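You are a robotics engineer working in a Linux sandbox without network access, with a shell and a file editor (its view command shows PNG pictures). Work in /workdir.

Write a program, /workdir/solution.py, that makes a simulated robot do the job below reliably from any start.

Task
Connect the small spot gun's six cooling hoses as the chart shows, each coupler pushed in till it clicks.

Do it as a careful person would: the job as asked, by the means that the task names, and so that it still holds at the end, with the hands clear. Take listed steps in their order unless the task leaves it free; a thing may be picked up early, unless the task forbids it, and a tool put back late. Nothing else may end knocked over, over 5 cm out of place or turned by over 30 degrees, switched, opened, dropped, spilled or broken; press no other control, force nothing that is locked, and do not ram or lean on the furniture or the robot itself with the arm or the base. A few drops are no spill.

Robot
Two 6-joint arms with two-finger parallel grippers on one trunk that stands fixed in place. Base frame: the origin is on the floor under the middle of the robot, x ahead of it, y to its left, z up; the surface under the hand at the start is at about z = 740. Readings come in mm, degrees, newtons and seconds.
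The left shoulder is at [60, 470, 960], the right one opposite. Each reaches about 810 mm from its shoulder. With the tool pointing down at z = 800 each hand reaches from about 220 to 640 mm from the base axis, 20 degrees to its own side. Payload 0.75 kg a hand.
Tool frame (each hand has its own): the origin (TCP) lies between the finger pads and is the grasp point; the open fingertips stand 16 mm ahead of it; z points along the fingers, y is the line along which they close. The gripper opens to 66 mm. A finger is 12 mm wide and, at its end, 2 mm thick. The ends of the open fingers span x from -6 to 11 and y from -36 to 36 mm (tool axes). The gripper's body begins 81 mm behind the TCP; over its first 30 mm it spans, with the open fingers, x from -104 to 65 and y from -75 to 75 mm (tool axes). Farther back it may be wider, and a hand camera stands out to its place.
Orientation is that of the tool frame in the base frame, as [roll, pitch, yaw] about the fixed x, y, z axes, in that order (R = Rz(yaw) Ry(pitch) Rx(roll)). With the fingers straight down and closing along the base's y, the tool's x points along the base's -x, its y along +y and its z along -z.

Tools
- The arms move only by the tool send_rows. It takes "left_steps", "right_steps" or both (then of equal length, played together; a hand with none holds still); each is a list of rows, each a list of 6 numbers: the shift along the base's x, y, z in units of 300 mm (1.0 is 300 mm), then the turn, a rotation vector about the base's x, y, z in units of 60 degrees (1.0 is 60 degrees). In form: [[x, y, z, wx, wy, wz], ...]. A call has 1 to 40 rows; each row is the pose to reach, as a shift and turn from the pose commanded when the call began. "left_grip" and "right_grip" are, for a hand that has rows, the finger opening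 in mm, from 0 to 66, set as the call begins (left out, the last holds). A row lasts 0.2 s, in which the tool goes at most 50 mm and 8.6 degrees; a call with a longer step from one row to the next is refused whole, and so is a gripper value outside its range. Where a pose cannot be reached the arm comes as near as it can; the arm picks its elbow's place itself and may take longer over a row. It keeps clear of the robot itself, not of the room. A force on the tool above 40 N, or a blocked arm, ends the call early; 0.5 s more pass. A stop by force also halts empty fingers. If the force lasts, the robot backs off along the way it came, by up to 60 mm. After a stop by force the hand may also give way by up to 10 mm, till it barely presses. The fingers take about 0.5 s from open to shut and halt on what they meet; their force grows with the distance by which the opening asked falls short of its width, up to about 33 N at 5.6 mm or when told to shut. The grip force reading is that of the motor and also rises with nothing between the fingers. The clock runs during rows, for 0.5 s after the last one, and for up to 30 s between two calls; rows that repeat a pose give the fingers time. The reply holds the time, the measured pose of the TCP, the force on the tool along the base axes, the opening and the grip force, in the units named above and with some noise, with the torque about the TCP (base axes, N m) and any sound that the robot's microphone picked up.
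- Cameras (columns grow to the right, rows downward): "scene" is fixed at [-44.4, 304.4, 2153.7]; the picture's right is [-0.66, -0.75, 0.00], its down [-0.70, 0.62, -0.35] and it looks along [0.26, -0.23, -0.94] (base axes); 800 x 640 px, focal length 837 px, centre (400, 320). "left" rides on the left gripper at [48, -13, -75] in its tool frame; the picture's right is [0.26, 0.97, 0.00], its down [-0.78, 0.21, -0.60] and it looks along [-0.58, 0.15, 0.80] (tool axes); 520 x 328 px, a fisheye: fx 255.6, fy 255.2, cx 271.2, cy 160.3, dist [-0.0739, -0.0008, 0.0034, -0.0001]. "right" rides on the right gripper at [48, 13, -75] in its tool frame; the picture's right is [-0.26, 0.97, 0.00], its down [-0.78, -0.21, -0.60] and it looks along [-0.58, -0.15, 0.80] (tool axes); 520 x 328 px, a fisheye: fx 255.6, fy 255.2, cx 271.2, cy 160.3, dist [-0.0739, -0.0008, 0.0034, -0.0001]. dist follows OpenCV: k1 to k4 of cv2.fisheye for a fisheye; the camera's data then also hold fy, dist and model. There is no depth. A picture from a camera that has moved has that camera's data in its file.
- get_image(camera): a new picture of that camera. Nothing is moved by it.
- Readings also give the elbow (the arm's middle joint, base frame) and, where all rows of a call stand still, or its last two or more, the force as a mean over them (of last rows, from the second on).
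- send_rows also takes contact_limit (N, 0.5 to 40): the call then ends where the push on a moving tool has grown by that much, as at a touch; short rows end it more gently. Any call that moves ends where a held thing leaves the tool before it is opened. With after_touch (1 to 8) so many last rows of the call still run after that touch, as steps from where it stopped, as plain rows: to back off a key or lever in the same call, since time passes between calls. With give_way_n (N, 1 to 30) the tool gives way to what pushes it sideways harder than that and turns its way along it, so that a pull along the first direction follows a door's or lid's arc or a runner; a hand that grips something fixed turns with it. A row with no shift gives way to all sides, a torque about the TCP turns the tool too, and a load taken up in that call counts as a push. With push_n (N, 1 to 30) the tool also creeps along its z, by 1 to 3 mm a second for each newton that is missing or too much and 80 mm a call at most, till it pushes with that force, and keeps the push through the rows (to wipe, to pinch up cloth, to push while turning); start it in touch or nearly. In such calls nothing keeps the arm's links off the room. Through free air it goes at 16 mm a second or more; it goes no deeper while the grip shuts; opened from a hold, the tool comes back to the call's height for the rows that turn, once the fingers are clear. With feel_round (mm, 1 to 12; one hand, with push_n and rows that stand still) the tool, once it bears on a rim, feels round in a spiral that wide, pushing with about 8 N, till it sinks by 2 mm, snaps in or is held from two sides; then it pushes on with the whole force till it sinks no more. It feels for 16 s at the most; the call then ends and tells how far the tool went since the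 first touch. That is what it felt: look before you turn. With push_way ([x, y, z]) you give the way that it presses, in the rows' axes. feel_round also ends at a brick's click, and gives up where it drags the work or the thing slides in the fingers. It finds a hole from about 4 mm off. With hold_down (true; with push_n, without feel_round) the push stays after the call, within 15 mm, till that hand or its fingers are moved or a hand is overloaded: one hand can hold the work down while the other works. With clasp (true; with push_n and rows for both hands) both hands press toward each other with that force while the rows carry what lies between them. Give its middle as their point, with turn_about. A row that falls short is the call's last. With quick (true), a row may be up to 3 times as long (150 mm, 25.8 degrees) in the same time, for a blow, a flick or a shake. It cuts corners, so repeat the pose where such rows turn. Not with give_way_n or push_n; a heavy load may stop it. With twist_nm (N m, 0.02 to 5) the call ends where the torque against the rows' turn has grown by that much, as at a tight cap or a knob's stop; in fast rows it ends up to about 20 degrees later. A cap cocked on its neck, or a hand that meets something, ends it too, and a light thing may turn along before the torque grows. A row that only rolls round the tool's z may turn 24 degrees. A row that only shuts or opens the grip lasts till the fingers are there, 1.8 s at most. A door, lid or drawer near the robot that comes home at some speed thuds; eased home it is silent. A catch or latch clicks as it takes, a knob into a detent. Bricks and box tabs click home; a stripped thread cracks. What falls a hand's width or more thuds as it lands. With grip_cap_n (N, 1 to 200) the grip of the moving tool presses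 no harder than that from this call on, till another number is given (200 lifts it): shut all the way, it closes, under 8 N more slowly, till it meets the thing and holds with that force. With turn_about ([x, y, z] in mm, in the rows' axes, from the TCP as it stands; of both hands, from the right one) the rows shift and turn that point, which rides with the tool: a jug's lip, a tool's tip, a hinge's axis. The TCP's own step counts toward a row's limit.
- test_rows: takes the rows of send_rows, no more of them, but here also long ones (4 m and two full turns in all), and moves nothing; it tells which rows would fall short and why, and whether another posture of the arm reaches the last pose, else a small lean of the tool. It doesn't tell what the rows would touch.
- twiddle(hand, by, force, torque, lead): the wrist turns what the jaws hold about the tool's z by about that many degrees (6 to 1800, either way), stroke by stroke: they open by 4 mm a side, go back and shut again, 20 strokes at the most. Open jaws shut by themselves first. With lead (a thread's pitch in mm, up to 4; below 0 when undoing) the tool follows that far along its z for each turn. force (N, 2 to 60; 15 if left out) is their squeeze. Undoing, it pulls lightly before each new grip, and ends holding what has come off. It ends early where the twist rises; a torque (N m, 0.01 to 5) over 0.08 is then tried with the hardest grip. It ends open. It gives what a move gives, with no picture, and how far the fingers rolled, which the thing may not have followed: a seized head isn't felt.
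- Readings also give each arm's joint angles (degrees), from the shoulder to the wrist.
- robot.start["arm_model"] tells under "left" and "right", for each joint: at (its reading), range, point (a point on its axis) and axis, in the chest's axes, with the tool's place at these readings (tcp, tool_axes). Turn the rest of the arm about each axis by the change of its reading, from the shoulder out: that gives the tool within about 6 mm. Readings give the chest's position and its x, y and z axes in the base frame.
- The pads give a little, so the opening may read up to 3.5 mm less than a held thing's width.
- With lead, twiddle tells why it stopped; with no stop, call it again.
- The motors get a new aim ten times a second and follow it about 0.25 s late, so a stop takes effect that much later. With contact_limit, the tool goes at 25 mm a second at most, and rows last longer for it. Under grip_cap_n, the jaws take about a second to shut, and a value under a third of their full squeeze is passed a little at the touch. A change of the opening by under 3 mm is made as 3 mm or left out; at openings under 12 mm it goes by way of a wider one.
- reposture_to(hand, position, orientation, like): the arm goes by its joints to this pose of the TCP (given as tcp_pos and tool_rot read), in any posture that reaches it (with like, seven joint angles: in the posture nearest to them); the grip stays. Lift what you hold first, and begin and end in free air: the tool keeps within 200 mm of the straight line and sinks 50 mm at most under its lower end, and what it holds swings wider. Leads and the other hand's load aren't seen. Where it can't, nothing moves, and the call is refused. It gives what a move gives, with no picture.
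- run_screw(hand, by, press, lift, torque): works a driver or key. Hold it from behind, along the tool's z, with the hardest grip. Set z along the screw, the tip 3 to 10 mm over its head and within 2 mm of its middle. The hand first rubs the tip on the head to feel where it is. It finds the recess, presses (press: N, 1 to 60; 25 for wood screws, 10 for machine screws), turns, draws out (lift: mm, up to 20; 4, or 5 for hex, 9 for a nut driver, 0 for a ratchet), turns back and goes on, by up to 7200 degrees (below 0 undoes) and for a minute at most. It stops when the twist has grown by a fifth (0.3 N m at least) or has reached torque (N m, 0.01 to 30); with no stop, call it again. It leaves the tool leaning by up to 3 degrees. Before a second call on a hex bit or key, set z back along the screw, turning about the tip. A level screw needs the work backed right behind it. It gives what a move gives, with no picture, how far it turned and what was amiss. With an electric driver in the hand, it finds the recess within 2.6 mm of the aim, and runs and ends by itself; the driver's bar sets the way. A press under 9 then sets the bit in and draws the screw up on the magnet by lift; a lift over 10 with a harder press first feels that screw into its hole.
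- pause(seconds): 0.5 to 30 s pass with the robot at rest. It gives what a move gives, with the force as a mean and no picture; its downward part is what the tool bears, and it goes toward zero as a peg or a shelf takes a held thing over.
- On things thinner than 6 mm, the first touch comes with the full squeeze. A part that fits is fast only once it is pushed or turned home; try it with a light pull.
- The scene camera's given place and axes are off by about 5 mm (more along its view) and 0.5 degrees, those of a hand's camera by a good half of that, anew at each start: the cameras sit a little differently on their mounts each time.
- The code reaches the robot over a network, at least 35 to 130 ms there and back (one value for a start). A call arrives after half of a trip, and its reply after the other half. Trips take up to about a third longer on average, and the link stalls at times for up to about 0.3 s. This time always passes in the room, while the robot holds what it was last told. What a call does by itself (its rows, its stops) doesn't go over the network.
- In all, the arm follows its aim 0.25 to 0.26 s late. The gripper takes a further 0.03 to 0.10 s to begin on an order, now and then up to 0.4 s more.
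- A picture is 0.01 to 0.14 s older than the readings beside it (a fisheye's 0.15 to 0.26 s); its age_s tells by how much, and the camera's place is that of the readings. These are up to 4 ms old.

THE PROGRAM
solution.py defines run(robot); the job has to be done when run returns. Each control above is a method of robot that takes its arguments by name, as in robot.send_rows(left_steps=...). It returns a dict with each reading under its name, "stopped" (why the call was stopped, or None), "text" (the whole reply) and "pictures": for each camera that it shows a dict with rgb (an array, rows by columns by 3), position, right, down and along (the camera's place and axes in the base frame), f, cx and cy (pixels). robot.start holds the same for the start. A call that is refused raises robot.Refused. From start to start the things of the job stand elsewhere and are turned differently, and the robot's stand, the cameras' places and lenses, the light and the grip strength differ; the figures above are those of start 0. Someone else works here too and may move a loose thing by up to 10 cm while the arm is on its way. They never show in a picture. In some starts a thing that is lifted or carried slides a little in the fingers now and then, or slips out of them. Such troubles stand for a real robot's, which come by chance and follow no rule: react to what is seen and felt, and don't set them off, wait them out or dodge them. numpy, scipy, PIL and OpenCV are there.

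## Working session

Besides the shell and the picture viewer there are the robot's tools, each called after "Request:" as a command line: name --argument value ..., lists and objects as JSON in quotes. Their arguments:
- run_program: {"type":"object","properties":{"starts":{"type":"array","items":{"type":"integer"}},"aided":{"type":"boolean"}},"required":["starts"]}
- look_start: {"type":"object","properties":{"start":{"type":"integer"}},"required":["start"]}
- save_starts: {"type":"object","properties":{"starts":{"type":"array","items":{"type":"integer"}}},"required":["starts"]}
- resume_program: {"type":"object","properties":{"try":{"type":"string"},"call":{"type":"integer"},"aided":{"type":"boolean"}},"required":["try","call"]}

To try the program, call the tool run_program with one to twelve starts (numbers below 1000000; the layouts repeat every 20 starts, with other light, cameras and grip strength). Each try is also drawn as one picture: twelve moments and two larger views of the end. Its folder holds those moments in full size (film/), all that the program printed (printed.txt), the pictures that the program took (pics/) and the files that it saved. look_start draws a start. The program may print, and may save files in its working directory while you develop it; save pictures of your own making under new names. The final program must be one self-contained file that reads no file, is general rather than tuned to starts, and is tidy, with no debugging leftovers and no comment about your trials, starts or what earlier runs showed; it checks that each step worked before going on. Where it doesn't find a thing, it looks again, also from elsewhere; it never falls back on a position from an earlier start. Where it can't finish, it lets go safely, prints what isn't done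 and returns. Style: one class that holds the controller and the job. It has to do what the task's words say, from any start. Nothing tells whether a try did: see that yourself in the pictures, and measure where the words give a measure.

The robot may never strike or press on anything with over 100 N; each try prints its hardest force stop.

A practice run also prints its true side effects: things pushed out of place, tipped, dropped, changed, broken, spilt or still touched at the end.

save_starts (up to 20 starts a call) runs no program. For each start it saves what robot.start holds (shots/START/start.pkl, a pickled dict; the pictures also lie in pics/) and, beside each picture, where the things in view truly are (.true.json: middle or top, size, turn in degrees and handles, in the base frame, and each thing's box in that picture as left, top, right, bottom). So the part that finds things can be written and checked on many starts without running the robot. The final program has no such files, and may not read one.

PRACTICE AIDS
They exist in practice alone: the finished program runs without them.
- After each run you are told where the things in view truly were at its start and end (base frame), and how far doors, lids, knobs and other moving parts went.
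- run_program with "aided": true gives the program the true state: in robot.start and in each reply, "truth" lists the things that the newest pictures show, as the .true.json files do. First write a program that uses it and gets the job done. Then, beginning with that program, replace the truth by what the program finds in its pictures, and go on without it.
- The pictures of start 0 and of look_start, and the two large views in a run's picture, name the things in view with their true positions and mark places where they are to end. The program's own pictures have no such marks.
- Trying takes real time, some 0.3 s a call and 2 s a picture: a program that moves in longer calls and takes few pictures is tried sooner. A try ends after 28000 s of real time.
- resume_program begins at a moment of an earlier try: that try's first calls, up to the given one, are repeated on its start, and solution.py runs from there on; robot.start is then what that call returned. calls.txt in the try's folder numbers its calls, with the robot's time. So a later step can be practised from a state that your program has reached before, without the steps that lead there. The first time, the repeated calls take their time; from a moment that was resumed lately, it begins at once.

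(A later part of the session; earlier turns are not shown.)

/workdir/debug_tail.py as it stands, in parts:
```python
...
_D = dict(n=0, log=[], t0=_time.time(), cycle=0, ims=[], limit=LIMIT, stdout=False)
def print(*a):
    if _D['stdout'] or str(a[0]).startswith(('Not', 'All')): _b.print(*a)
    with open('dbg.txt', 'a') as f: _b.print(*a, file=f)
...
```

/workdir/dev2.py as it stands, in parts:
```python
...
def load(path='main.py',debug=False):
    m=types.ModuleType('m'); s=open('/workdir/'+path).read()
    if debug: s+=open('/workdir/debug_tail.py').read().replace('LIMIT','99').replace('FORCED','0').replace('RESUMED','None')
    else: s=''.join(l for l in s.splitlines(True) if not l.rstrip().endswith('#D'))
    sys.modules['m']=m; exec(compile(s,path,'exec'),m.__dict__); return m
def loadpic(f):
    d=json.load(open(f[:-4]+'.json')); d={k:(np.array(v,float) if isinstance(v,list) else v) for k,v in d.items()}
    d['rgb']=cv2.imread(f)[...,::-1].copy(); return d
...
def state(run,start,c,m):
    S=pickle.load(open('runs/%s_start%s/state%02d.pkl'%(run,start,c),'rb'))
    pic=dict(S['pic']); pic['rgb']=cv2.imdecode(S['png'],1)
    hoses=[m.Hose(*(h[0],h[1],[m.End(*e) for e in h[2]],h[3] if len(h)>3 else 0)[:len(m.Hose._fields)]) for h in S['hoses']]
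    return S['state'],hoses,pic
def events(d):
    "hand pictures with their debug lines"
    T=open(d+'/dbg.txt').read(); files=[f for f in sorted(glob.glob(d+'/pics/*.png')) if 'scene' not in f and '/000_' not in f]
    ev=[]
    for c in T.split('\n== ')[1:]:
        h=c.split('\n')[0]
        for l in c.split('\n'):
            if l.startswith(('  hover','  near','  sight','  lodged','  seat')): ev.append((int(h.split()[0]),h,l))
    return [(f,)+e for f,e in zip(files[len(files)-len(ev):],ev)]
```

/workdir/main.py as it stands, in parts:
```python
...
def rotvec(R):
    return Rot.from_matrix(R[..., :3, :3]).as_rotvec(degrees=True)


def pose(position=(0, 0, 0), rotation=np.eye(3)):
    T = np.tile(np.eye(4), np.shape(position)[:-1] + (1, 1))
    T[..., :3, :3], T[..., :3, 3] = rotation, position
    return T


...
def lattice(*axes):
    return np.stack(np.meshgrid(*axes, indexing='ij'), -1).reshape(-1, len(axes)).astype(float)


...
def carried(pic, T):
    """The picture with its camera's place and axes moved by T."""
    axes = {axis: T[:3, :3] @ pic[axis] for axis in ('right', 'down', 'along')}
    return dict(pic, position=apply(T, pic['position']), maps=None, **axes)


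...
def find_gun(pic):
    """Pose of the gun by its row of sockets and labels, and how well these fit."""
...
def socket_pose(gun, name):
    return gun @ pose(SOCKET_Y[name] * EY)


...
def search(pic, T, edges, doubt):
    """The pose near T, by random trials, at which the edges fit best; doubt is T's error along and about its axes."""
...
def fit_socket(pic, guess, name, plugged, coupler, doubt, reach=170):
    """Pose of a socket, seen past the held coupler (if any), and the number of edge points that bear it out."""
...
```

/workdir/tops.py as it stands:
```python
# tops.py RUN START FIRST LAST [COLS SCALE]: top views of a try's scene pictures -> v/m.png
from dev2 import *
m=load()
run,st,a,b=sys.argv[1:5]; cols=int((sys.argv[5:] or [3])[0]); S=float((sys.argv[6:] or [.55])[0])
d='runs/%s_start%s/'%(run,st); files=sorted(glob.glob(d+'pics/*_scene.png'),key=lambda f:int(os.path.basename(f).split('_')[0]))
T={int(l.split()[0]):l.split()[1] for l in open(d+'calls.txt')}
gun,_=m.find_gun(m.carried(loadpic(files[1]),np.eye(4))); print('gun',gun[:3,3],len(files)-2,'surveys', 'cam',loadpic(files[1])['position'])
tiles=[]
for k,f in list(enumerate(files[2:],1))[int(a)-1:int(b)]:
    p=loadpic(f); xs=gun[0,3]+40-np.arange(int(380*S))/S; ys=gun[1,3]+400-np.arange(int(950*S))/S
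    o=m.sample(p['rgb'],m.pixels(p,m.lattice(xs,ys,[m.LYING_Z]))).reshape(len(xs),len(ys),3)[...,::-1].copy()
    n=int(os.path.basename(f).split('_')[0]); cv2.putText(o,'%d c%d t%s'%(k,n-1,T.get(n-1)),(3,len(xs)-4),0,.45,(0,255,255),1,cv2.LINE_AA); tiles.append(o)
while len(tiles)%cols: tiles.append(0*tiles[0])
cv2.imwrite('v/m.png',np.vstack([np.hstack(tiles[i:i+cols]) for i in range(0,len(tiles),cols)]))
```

View /workdir/v/m209.png

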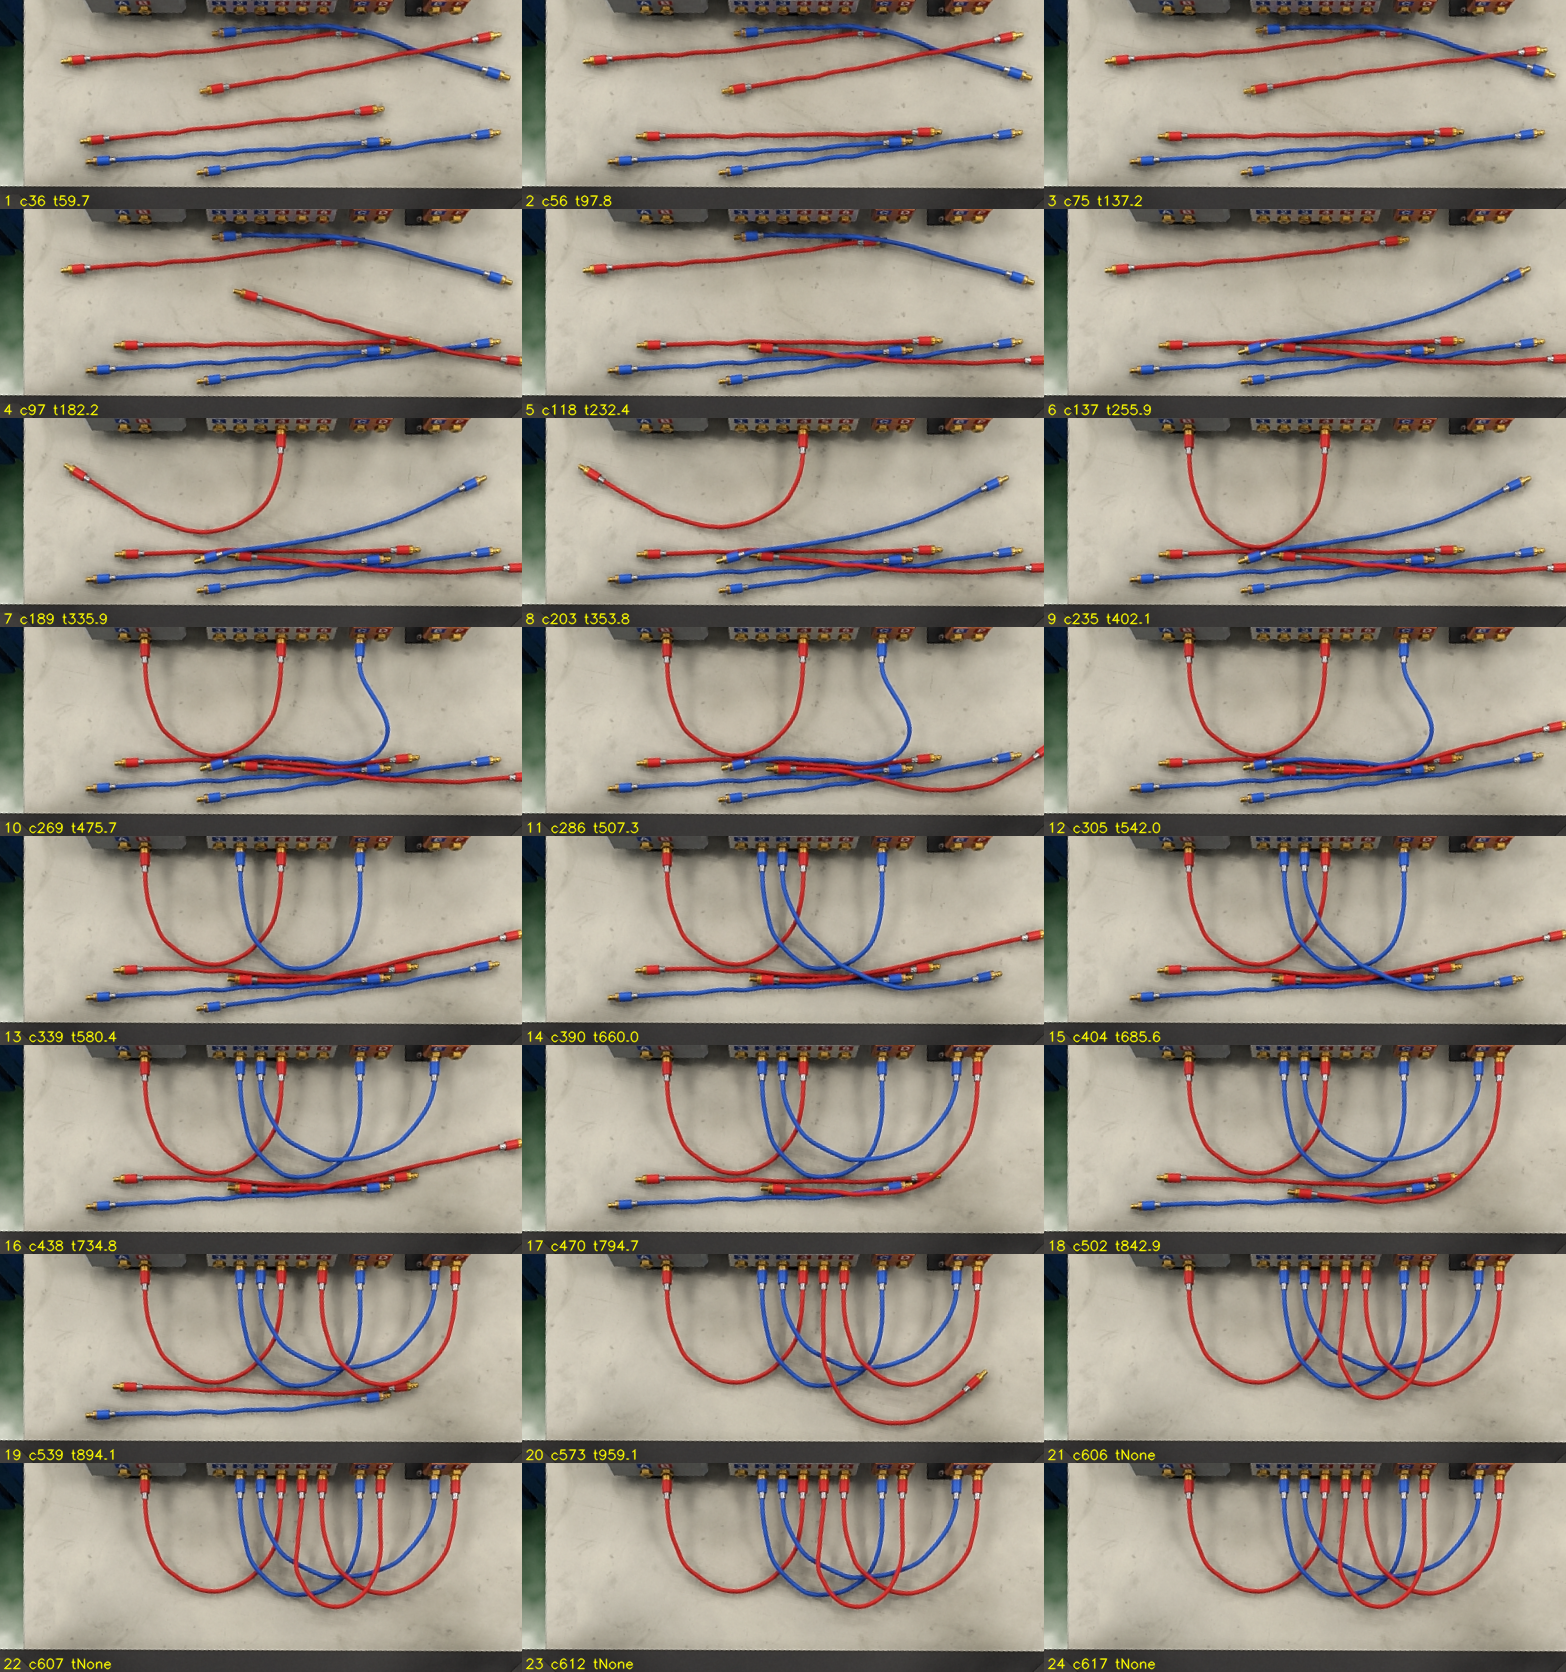

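View /workdir/v/m210.png

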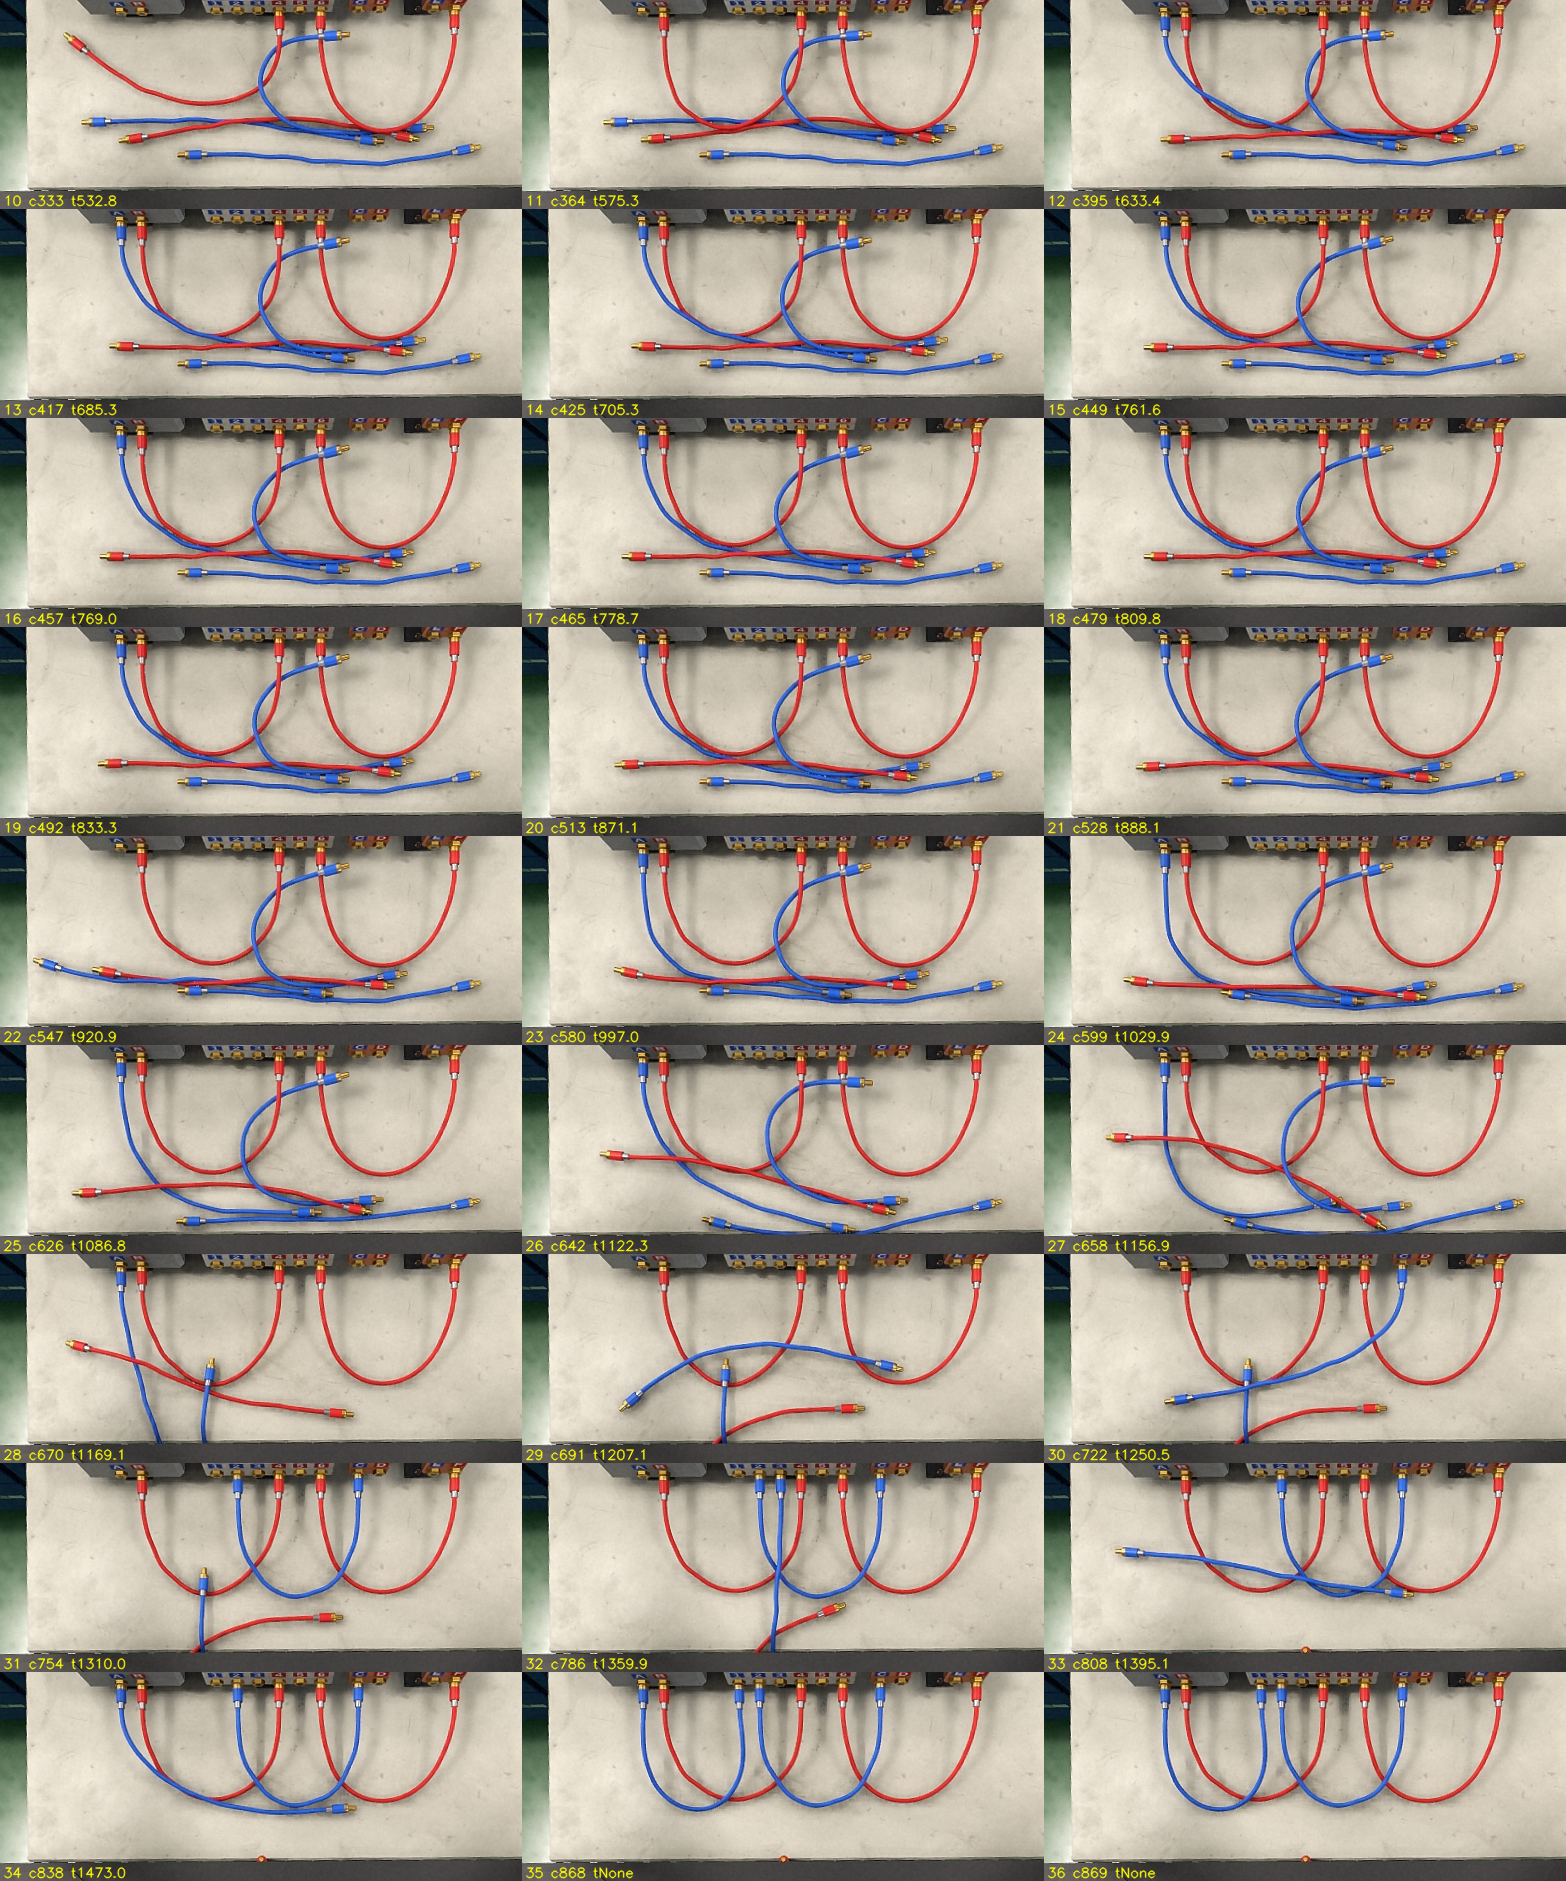

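View /workdir/v/m207.png

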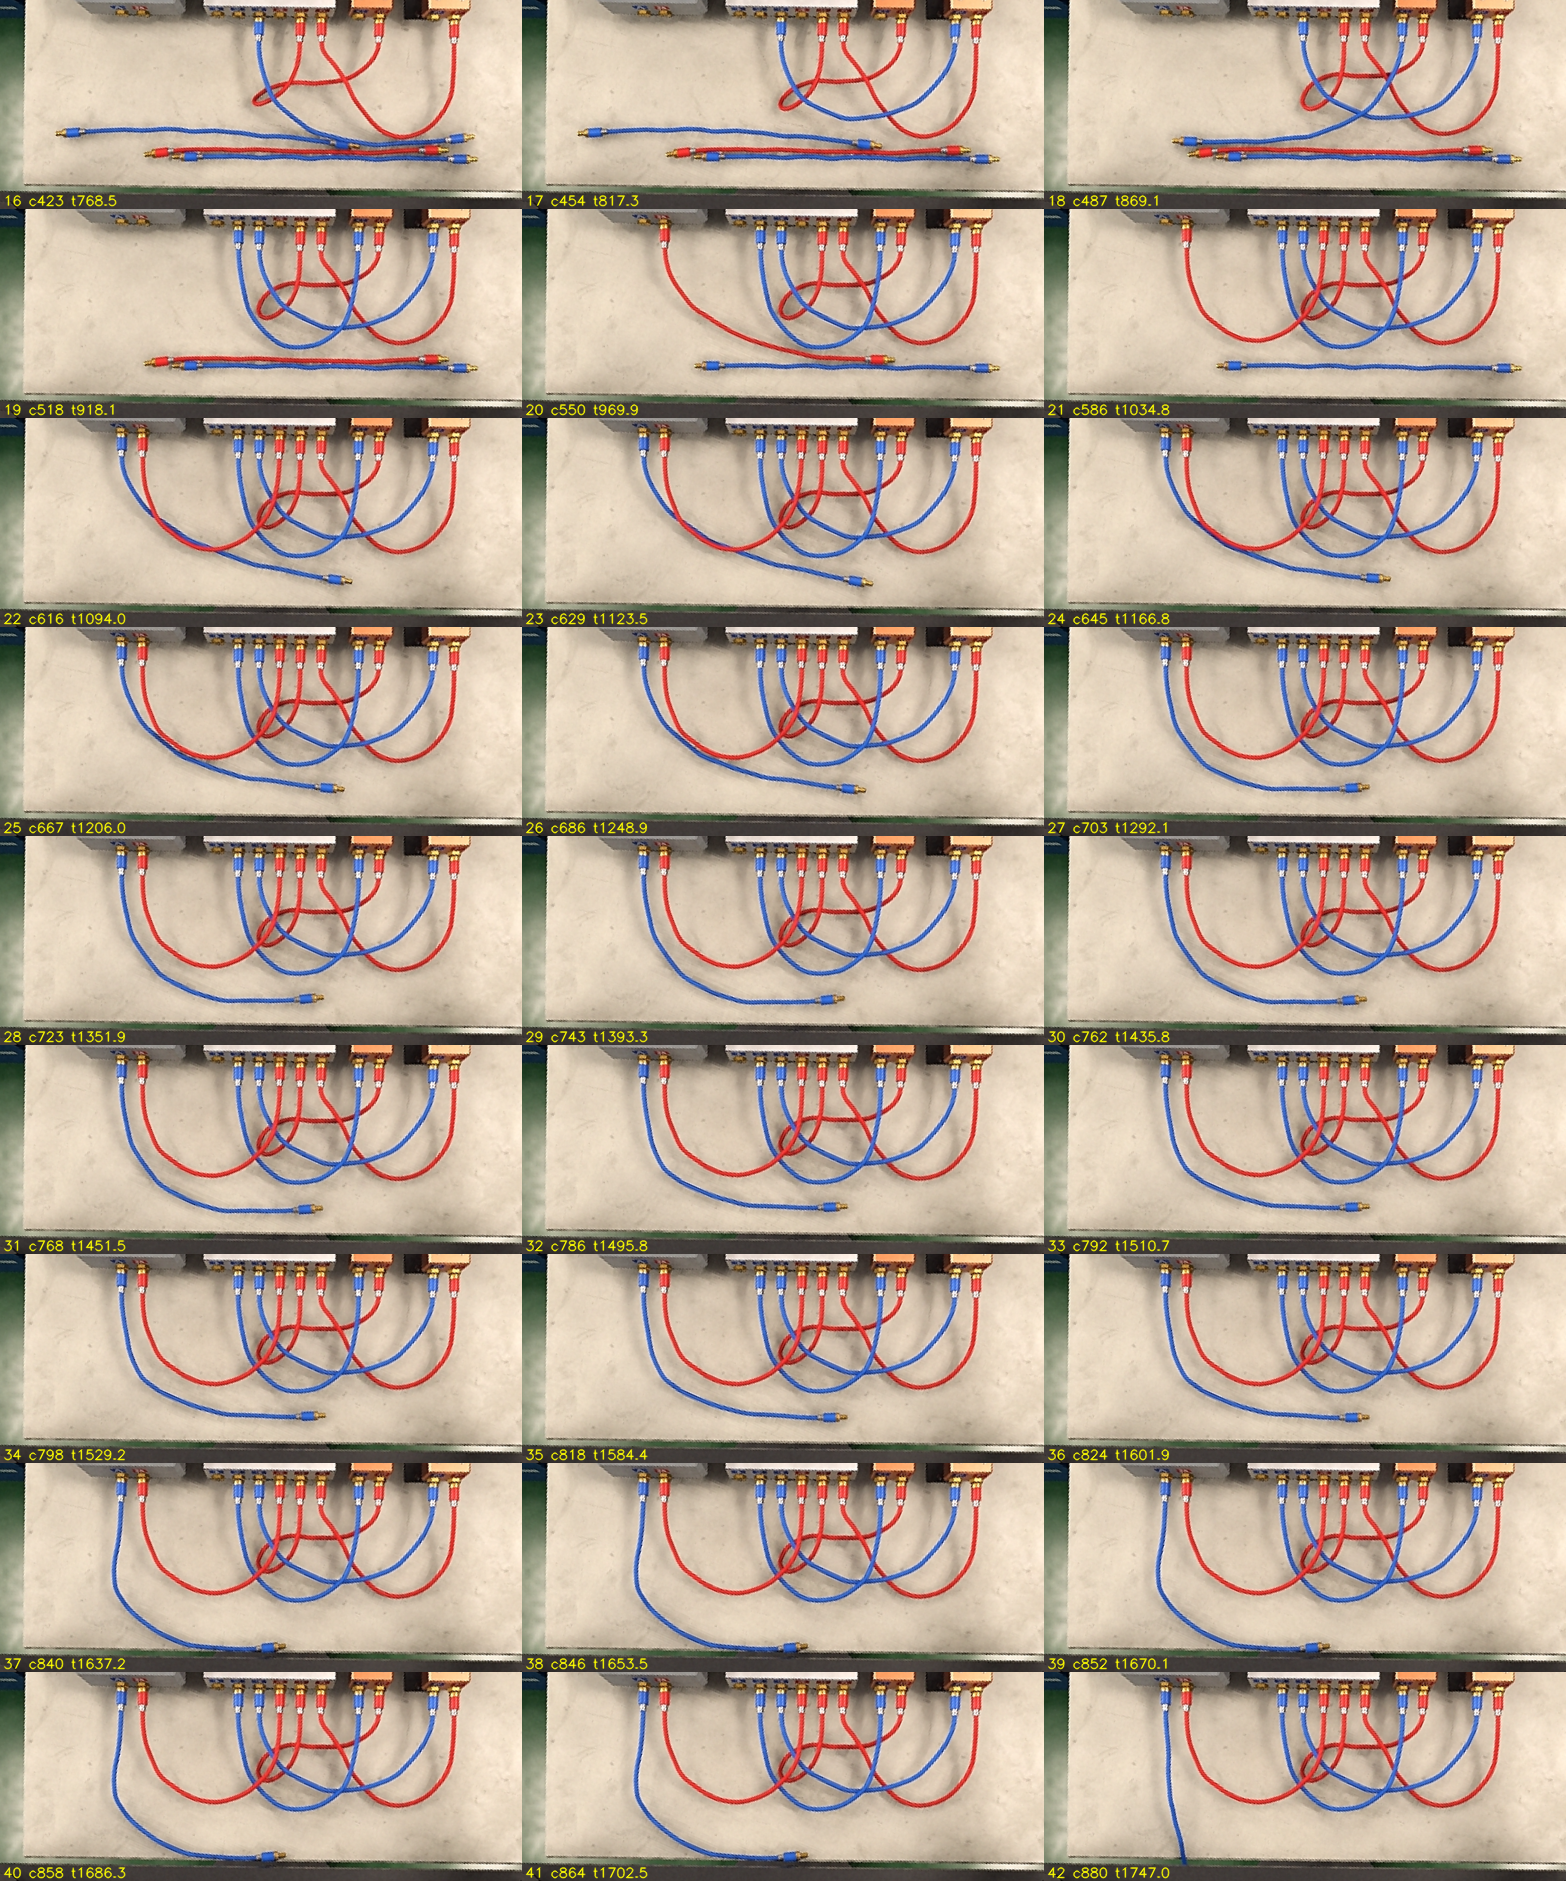

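```bash
cd /workdir && cat > hp.py <<'EOF'
# hp.py RUN START FROM TO [COLS SCALE]: hand pictures -> v/m.png
from dev2 import *
run,st,a,b=sys.argv[1:5]; cols=int((sys.argv[5:] or [4])[0]); S=float((sys.argv[6:] or [.7])[0])
d='runs/%s_start%s/'%(run,st); num=lambda f:int(os.path.basename(f).split('_')[0])
tiles=[]
for f in sorted(glob.glob(d+'pics/*.png'),key=num):
    if 'scene' in f or not int(a)<=num(f)<=int(b): continue
    o=cv2.resize(cv2.imread(f),None,fx=S,fy=S,interpolation=cv2.INTER_AREA); cv2.putText(o,os.path.basename(f)[:-4],(3,16),0,.55,(0,255,255),2); tiles.append(o)
while len(tiles)%cols: tiles.append(0*tiles[0])
cv2.imwrite('v/m.png',np.vstack([np.hstack(tiles[i:i+cols]) for i in range(0,len(tiles),cols)]))
EOF
python3 hp.py 047 207 585 770 4 .7; ls runs/047_start207/pics | grep png | sort -n | awk -F_ '$1>=585' | tr '\n' ' ' | sed 's/.png//g' | cut -c1-2500
```

```text
587_scene 589_left 591_left 598_left 601_left 617_scene 619_left 621_left 630_scene 632_right 634_right 646_scene 648_left 650_left 657_left 660_left 668_scene 670_left 672_left 679_left 687_scene 689_left 691_left 704_scene 706_left 708_left 716_left 724_scene 726_left 728_left 736_left 744_scene 746_left 748_left 755_left 763_scene 765_left 769_scene 771_left 773_left 787_scene 789_left 793_scene 795_left 799_scene 801_left 803_left 811_left 819_scene 821_left 825_scene 827_left 829_left 841_scene 843_left 847_scene 849_left 853_scene 855_left 859_scene 861_left 865_scene 867_left 869_left 881_scene 883_left 887_scene 889_left 893_scene 895_left 899_scene 901_left 905_scene 907_left 911_scene 913_left 917_scene 919_left 923_scene 925_left 929_scene 931_left 935_scene 937_left 941_scene 943_left 947_scene 949_left 953_scene 955_left 959_scene 961_left 965_scene 967_left 971_scene 973_left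 977_scene 979_left 983_scene 985_left 989_scene 991_left 995_scene 997_left 1001_scene 1003_left 1007_scene 1009_left 1013_scene 1015_left 1019_scene 1021_left 1025_scene 1027_left 1031_scene 1033_left 1037_scene 1039_left 1043_scene 1045_left 1049_scene 1051_left 1055_scene 1057_left 1061_scene 1063_left 1067_scene 1069_left 1073_scene 1075_left 1079_scene 1081_left 1085_scene 1087_left 1091_scene 1093_left 1097_scene 1099_left 1103_scene 1105_left 1109_scene 1111_left 1115_scene 1117_left 1121_scene 1123_left 1127_scene 1129_left 1133_scene 1135_left 1139_scene 1141_left 1145_scene 1147_left 1151_scene 1153_left 1157_scene 1159_left 1163_scene 1165_left 1169_scene 1171_left 1175_scene 1177_left 1181_scene 1183_left 1187_scene 1189_left 1193_scene 1195_left 1199_scene 1201_left 1205_scene 1207_left 1211_scene 1213_left 1217_scene 1219_left 1223_scene 1225_left 1229_scene 1231_left 1235_scene 
```

View /workdir/v/m.png

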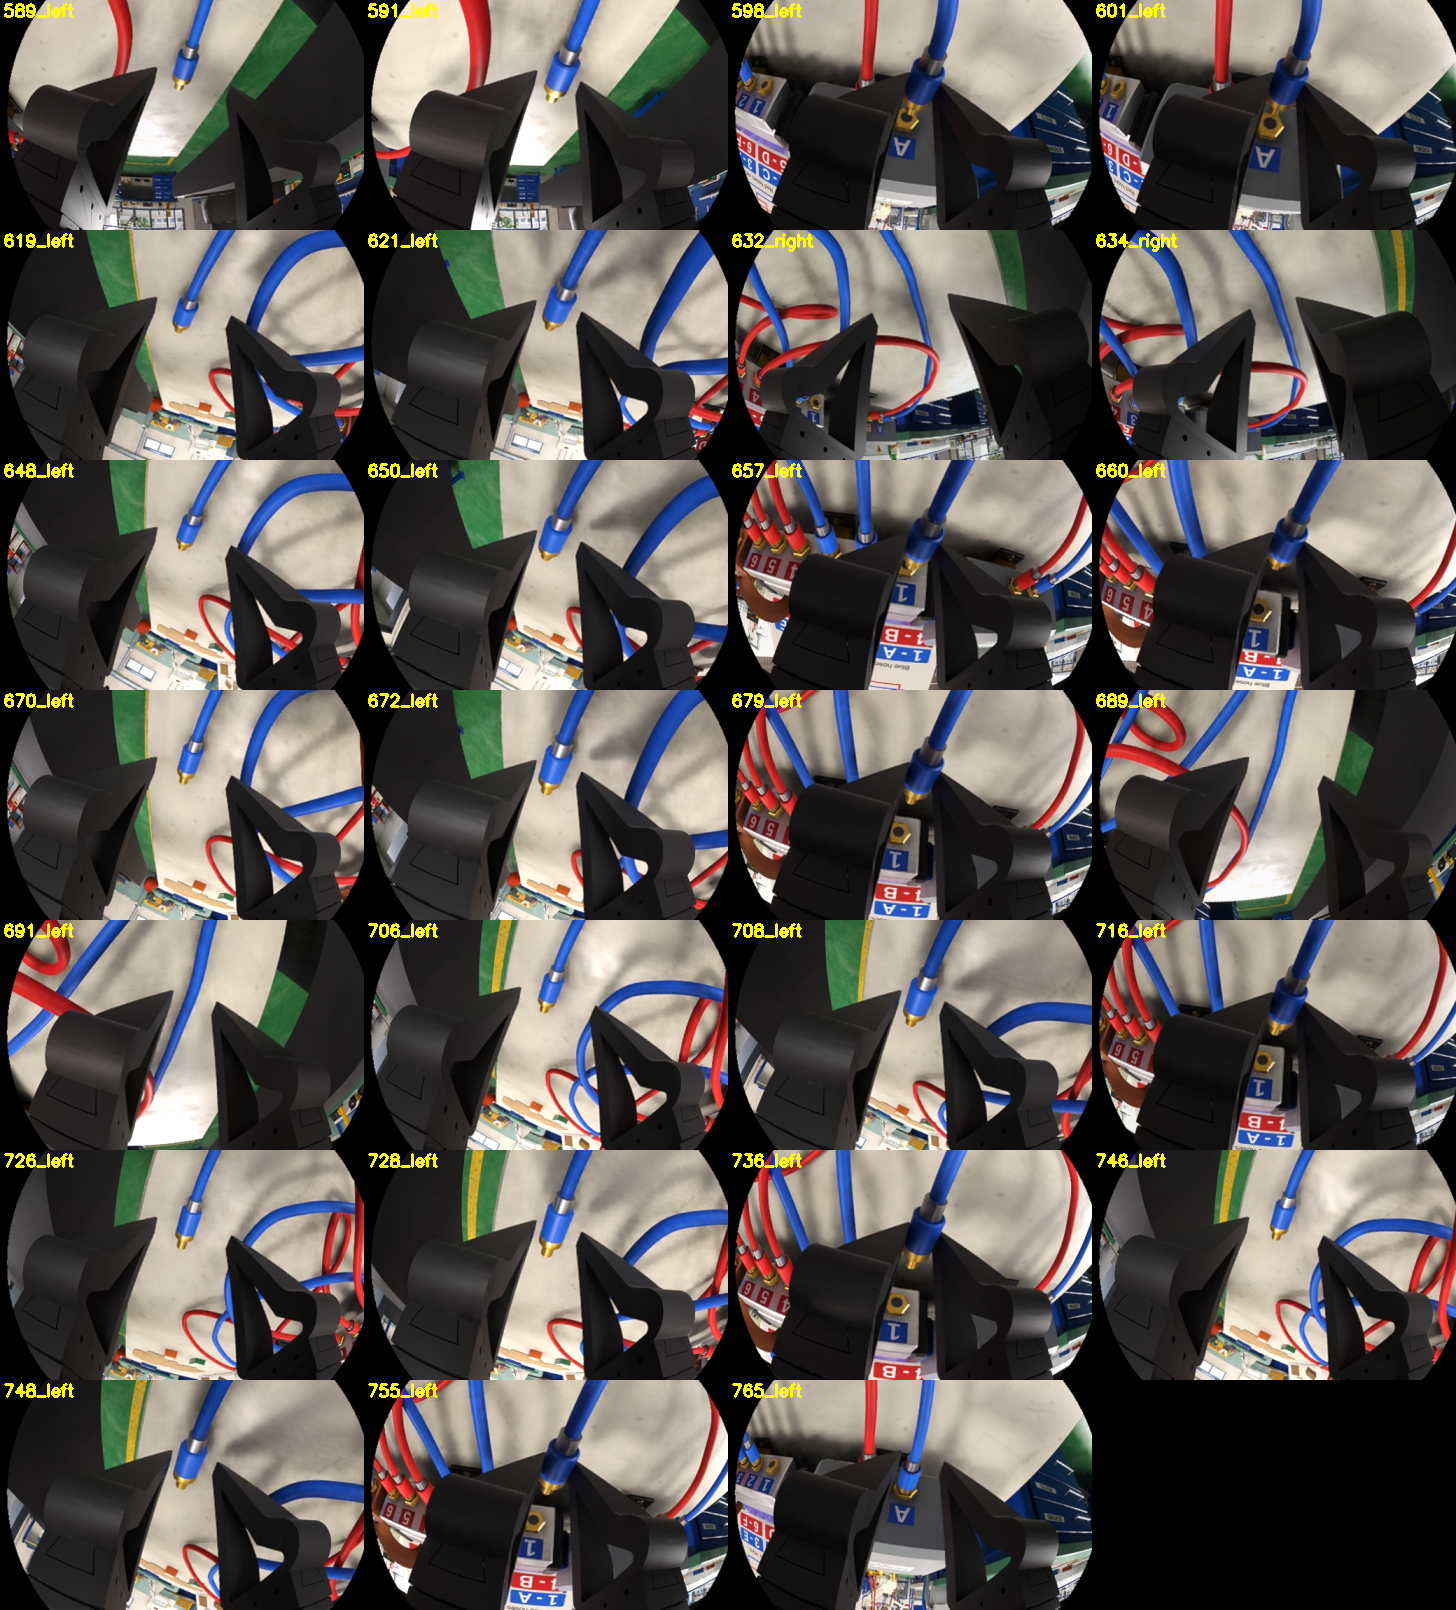

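```bash
cd /workdir && python3 tops.py 047 210 1 9 && cp v/m.png v/m210.png; cat > t61.py <<'EOF'
from dev2 import *
m=load(debug=True); m._D['stdout']=True
d='/workdir/runs/047_start207/pics/'
for n in (598,601,657,660,679,716,755):
    p=loadpic(d+'%d_left.png'%n); print(n,p['position'],p['along'])
EOF
python3 t61.py; cat summ.py; ls runs | sed 's/_start.*//' | uniq -c | tr '\n' ' '
```

```text
gun [490.  178.5 802. ] 41 surveys cam [ 113.4   55.5 1849.1]
598 [358.7 240.9 885.4] [ 0.8  0.1 -0.6]
601 [371.3 243.  867.6] [ 0.8  0.1 -0.6]
657 [347.   75.1 875.6] [ 0.9  0.2 -0.4]
660 [339.8  78.9 838.4] [ 0.9  0.2 -0.5]
679 [336.   79.2 864.8] [ 0.8  0.1 -0.5]
716 [335.9  80.2 866.6] [ 0.8  0.1 -0.5]
755 [334.8  80.8 865.9] [ 0.8  0.1 -0.5]
import sys,re,glob,os
for d in sorted(glob.glob('runs/%s_start*'%sys.argv[1]),key=lambda d:int(d.split('start')[-1])):
    if len(sys.argv)>2 and d.split('start')[-1] not in sys.argv[2:]: continue
    out=[];T=open(d+'/dbg.txt').read()
    for c in T.split('\n== ')[1:]:
        h=c.split('\n')[0];n=h.split()[0]
        m=re.search(r"real=\d+ (-?\d+) (.)\w+ (.)\w+ \((-?\d+),(-?\d+)\) yaw \S+ (\w+) .*-> (\S+)",h)
        if not m: out.append(n+':none');continue
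        s='%s:%s%s%s>%s'%(n,m[2].upper(),m[3],'h'*(m[6]=='hose'),m[7])
        k=len(re.findall('press 1 ',c));s+='x%d'%k if k>1 else ''
        for key,f in (('lodged','L'),("robot's b",'b'),('thud','t'),('blocked','B'),('REFUSED','R')): s+=('!'+f)*(key in c)
        if 'force on' in c.split('sight')[0]: s+='!f'
        if 'FAILED' in c:
            s+='['+('left' if 'left the tool' in c else 'plug' if k else 'sight' if 'sight' in c else 'grip' if 'width' in c else 'short' if ' at [' in c else 'look' if 'hover' in c else 'reach')+']'
        out.append(s)
    print(d.split('_')[-1],'OK' if 'All six' in T else 'FAIL',' '.join(out))
      1 002       1 003       1 004       1 005       1 006       1 007       1 008       1 009       1 010       1 011       1 012       1 013       1 014       1 015       2 016       1 017      12 018       1 019       1 020       1 021      12 022      10 023      12 024      12 025       1 026       1 027       1 028       1 029       1 030      12 031      12 032       1 033      12 034       2 035      12 036       1 043       1 044      12 045       1 046      12 047 
```

View /workdir/v/m210.png

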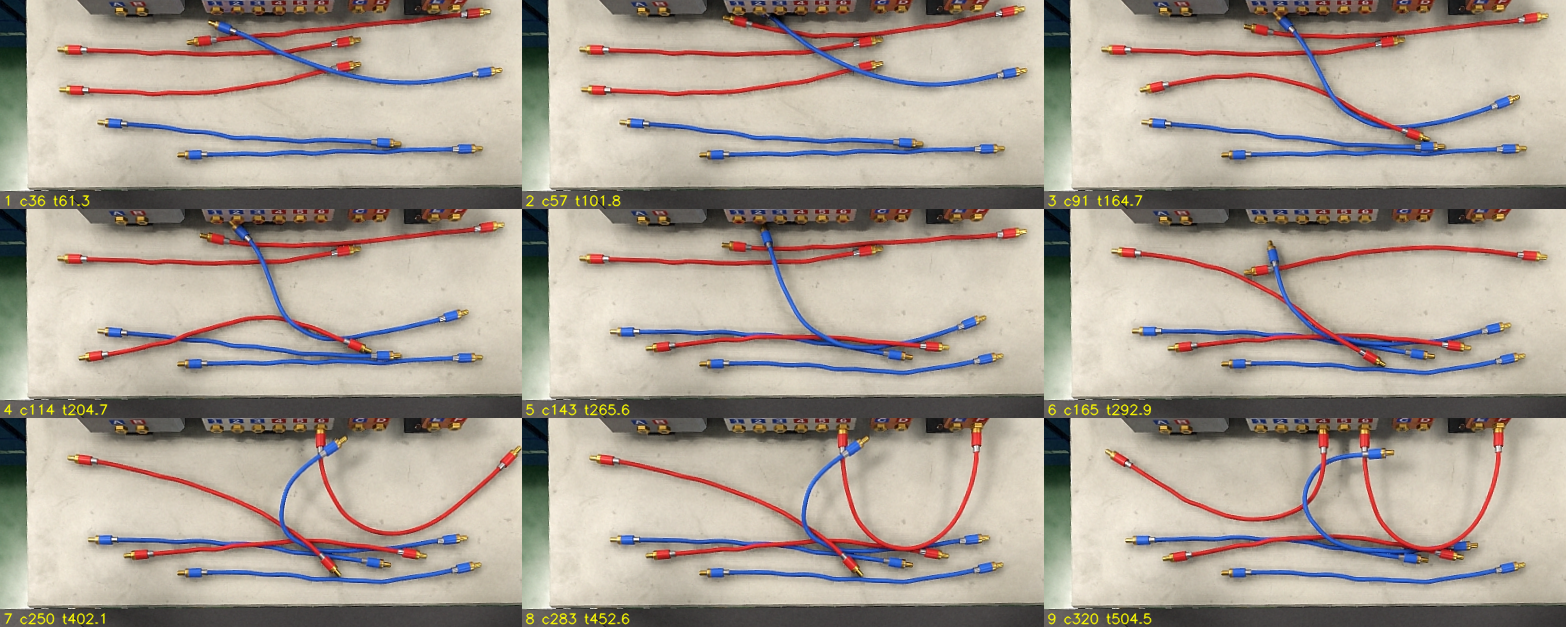

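```bash
cd /workdir && cat > t61.py <<'EOF'
from dev2 import *
m=load(debug=True); m._D['stdout']=True; os.chdir('tmp')
d='/workdir/runs/047_start207/pics/'
gun,_=m.find_gun(m.carried(loadpic(d+'004_scene.png'),np.eye(4)))
plugged=list('AB23456CDEF')
for n,name in ((601,'A'),(657,'1'),(660,'1'),(679,'1'),(716,'1')):
    p=loadpic(d+'%d_left.png'%n); S=m.socket_pose(gun,name); res=[]
    for off in m.lattice((-20,-10,0),(-10,0,10),(-25,-12,0,12)):
        T,c=m.fit_socket(p,m.pose(off)@S,name,[x for x in plugged if x!=name],None,[6]*3+[3]*3)
        res.append((round(c),(T-S)[:3,3].round(),m.rotvec(T).round(1)))
    res.sort(key=lambda r:-r[0]); print(n,[res[k] for k in (0,5,12,20)])
EOF
python3 t61.py
cat > t62.py <<'EOF'
# socket fits in debug logs: jump and count
import glob,re,numpy as np
rows=[]
for f in sorted(glob.glob('runs/0[34]*_start*/dbg.txt')):
    last={}
    for c in open(f).read().split('\n== ')[1:]:
        h=c.split('\n')[0].split()
        if len(h)<5: continue
        hand=h[4]; k=0
        for l in c.split('\n'):
            m=re.search(r'sight: slip \[(.*?)\] \[(.*?)\] (\S+) socket \[(.*?)\] \[(.*?)\] (\d+) tip \[(.*?)\]',l)
            if m:
                off,rot,cnt,tip=np.array(m[4].split(),float),np.array(m[5].split(),float),int(m[6]),np.array(m[7].split(),float)
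                if hand in last: rows.append((f[5:-8],h[0],k,cnt,np.linalg.norm(off-last[hand]),np.linalg.norm(rot),'SNAP' in c,tip,float(m[3])))
                if cnt>=25: last[hand]=off
                k+=1
for k in (0,1):
    R=[r for r in rows if r[2]==k and r[6]]
    print(k,len(R),'count',np.percentile([r[3] for r in R],[0,1,5,50]),'jump',np.percentile([r[4] for r in R],[50,95,99,100]).round(1),'rot',np.percentile([r[5] for r in R],[50,95,99,100]).round(1))
for r in rows:
    if r[3]<36 or r[4]>17: print(r[:4],round(r[4],1),round(r[5],1),r[6:])
EOF
python3 t62.py | head -60
```

```text
601 [(79, array([-5., -1., -2.]), array([0.3, 0.7, 0.3])), (79, array([-4., -0., -3.]), array([ 0.1,  0.7, -0.3])), (78, array([-4., -0., -2.]), array([ 0.1,  0.6, -0. ])), (78, array([-4., -0., -2.]), array([ 0.1,  0.6, -0. ]))]
657 [(65, array([ 0., -1., -2.]), array([-0.4,  1.1, -1.3])), (63, array([-0., -1., -2.]), array([-0.3,  1.2, -0.9])), (49, array([-14.,   1., -14.]), array([-5.6, -1.2,  2.9])), (43, array([-20.,  -4., -26.]), array([ 0.7, -1.4,  1. ]))]
660 [(73, array([-3., -2., -1.]), array([-0.2,  1.8,  0.4])), (71, array([-4., -2., -0.]), array([-0.1,  2. ,  0.9])), (71, array([ 0., -1., -1.]), array([-0.2,  0.9, -0.9])), (67, array([ 4., -1., -1.]), array([-0.4,  0.6, -3.1]))]
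679 [(73, array([-4., -1., -1.]), array([0. , 1.4, 0.6])), (73, array([-4., -1., -1.]), array([0.1, 1.5, 0.6])), (72, array([-5., -1., -1.]), array([0.2, 1.9, 1. ])), (72, array([-2., -1., -2.]), array([-0.1,  1.2, -0.1]))]
716 [(77, array([-4., -1., -1.]), array([0.1, 1.9, 0.5])), (75, array([-3., -1., -1.]), array([-0.1,  1.3,  0.1])), (73, array([-4., -1., -1.]), array([0.1, 2. , 0.6])), (69, array([ 2., -1., -2.]), array([-0.7,  1.2, -2.5]))]
0 467 count [31.   39.66 47.   78.  ] jump [ 2.4  8.  10.6 18.2] rot [0.7 1.7 2.3 3. ]
1 563 count [41.   46.62 55.   87.  ] jump [0.9 2.4 3.7 5.6] rot [0.3 0.7 0.8 1.1]
('031_start66', '16', 0, 31) 3.4 0.4 (True, array([-29.4,   1.6,  12.5]), 0.47)
('045_start136', '25', 0, 34) 3.2 0.8 (False, array([-25.3,  -3.6,  14.7]), 0.25)
('045_start144', '12', 0, 60) 18.2 0.8 (True, array([-29.8,   4.6,  17.5]), 0.62)
('045_start150', '24', 5, 24) 1.1 0.5 (False, array([-12.9,  -1.8,   7.9]), 0.72)
```

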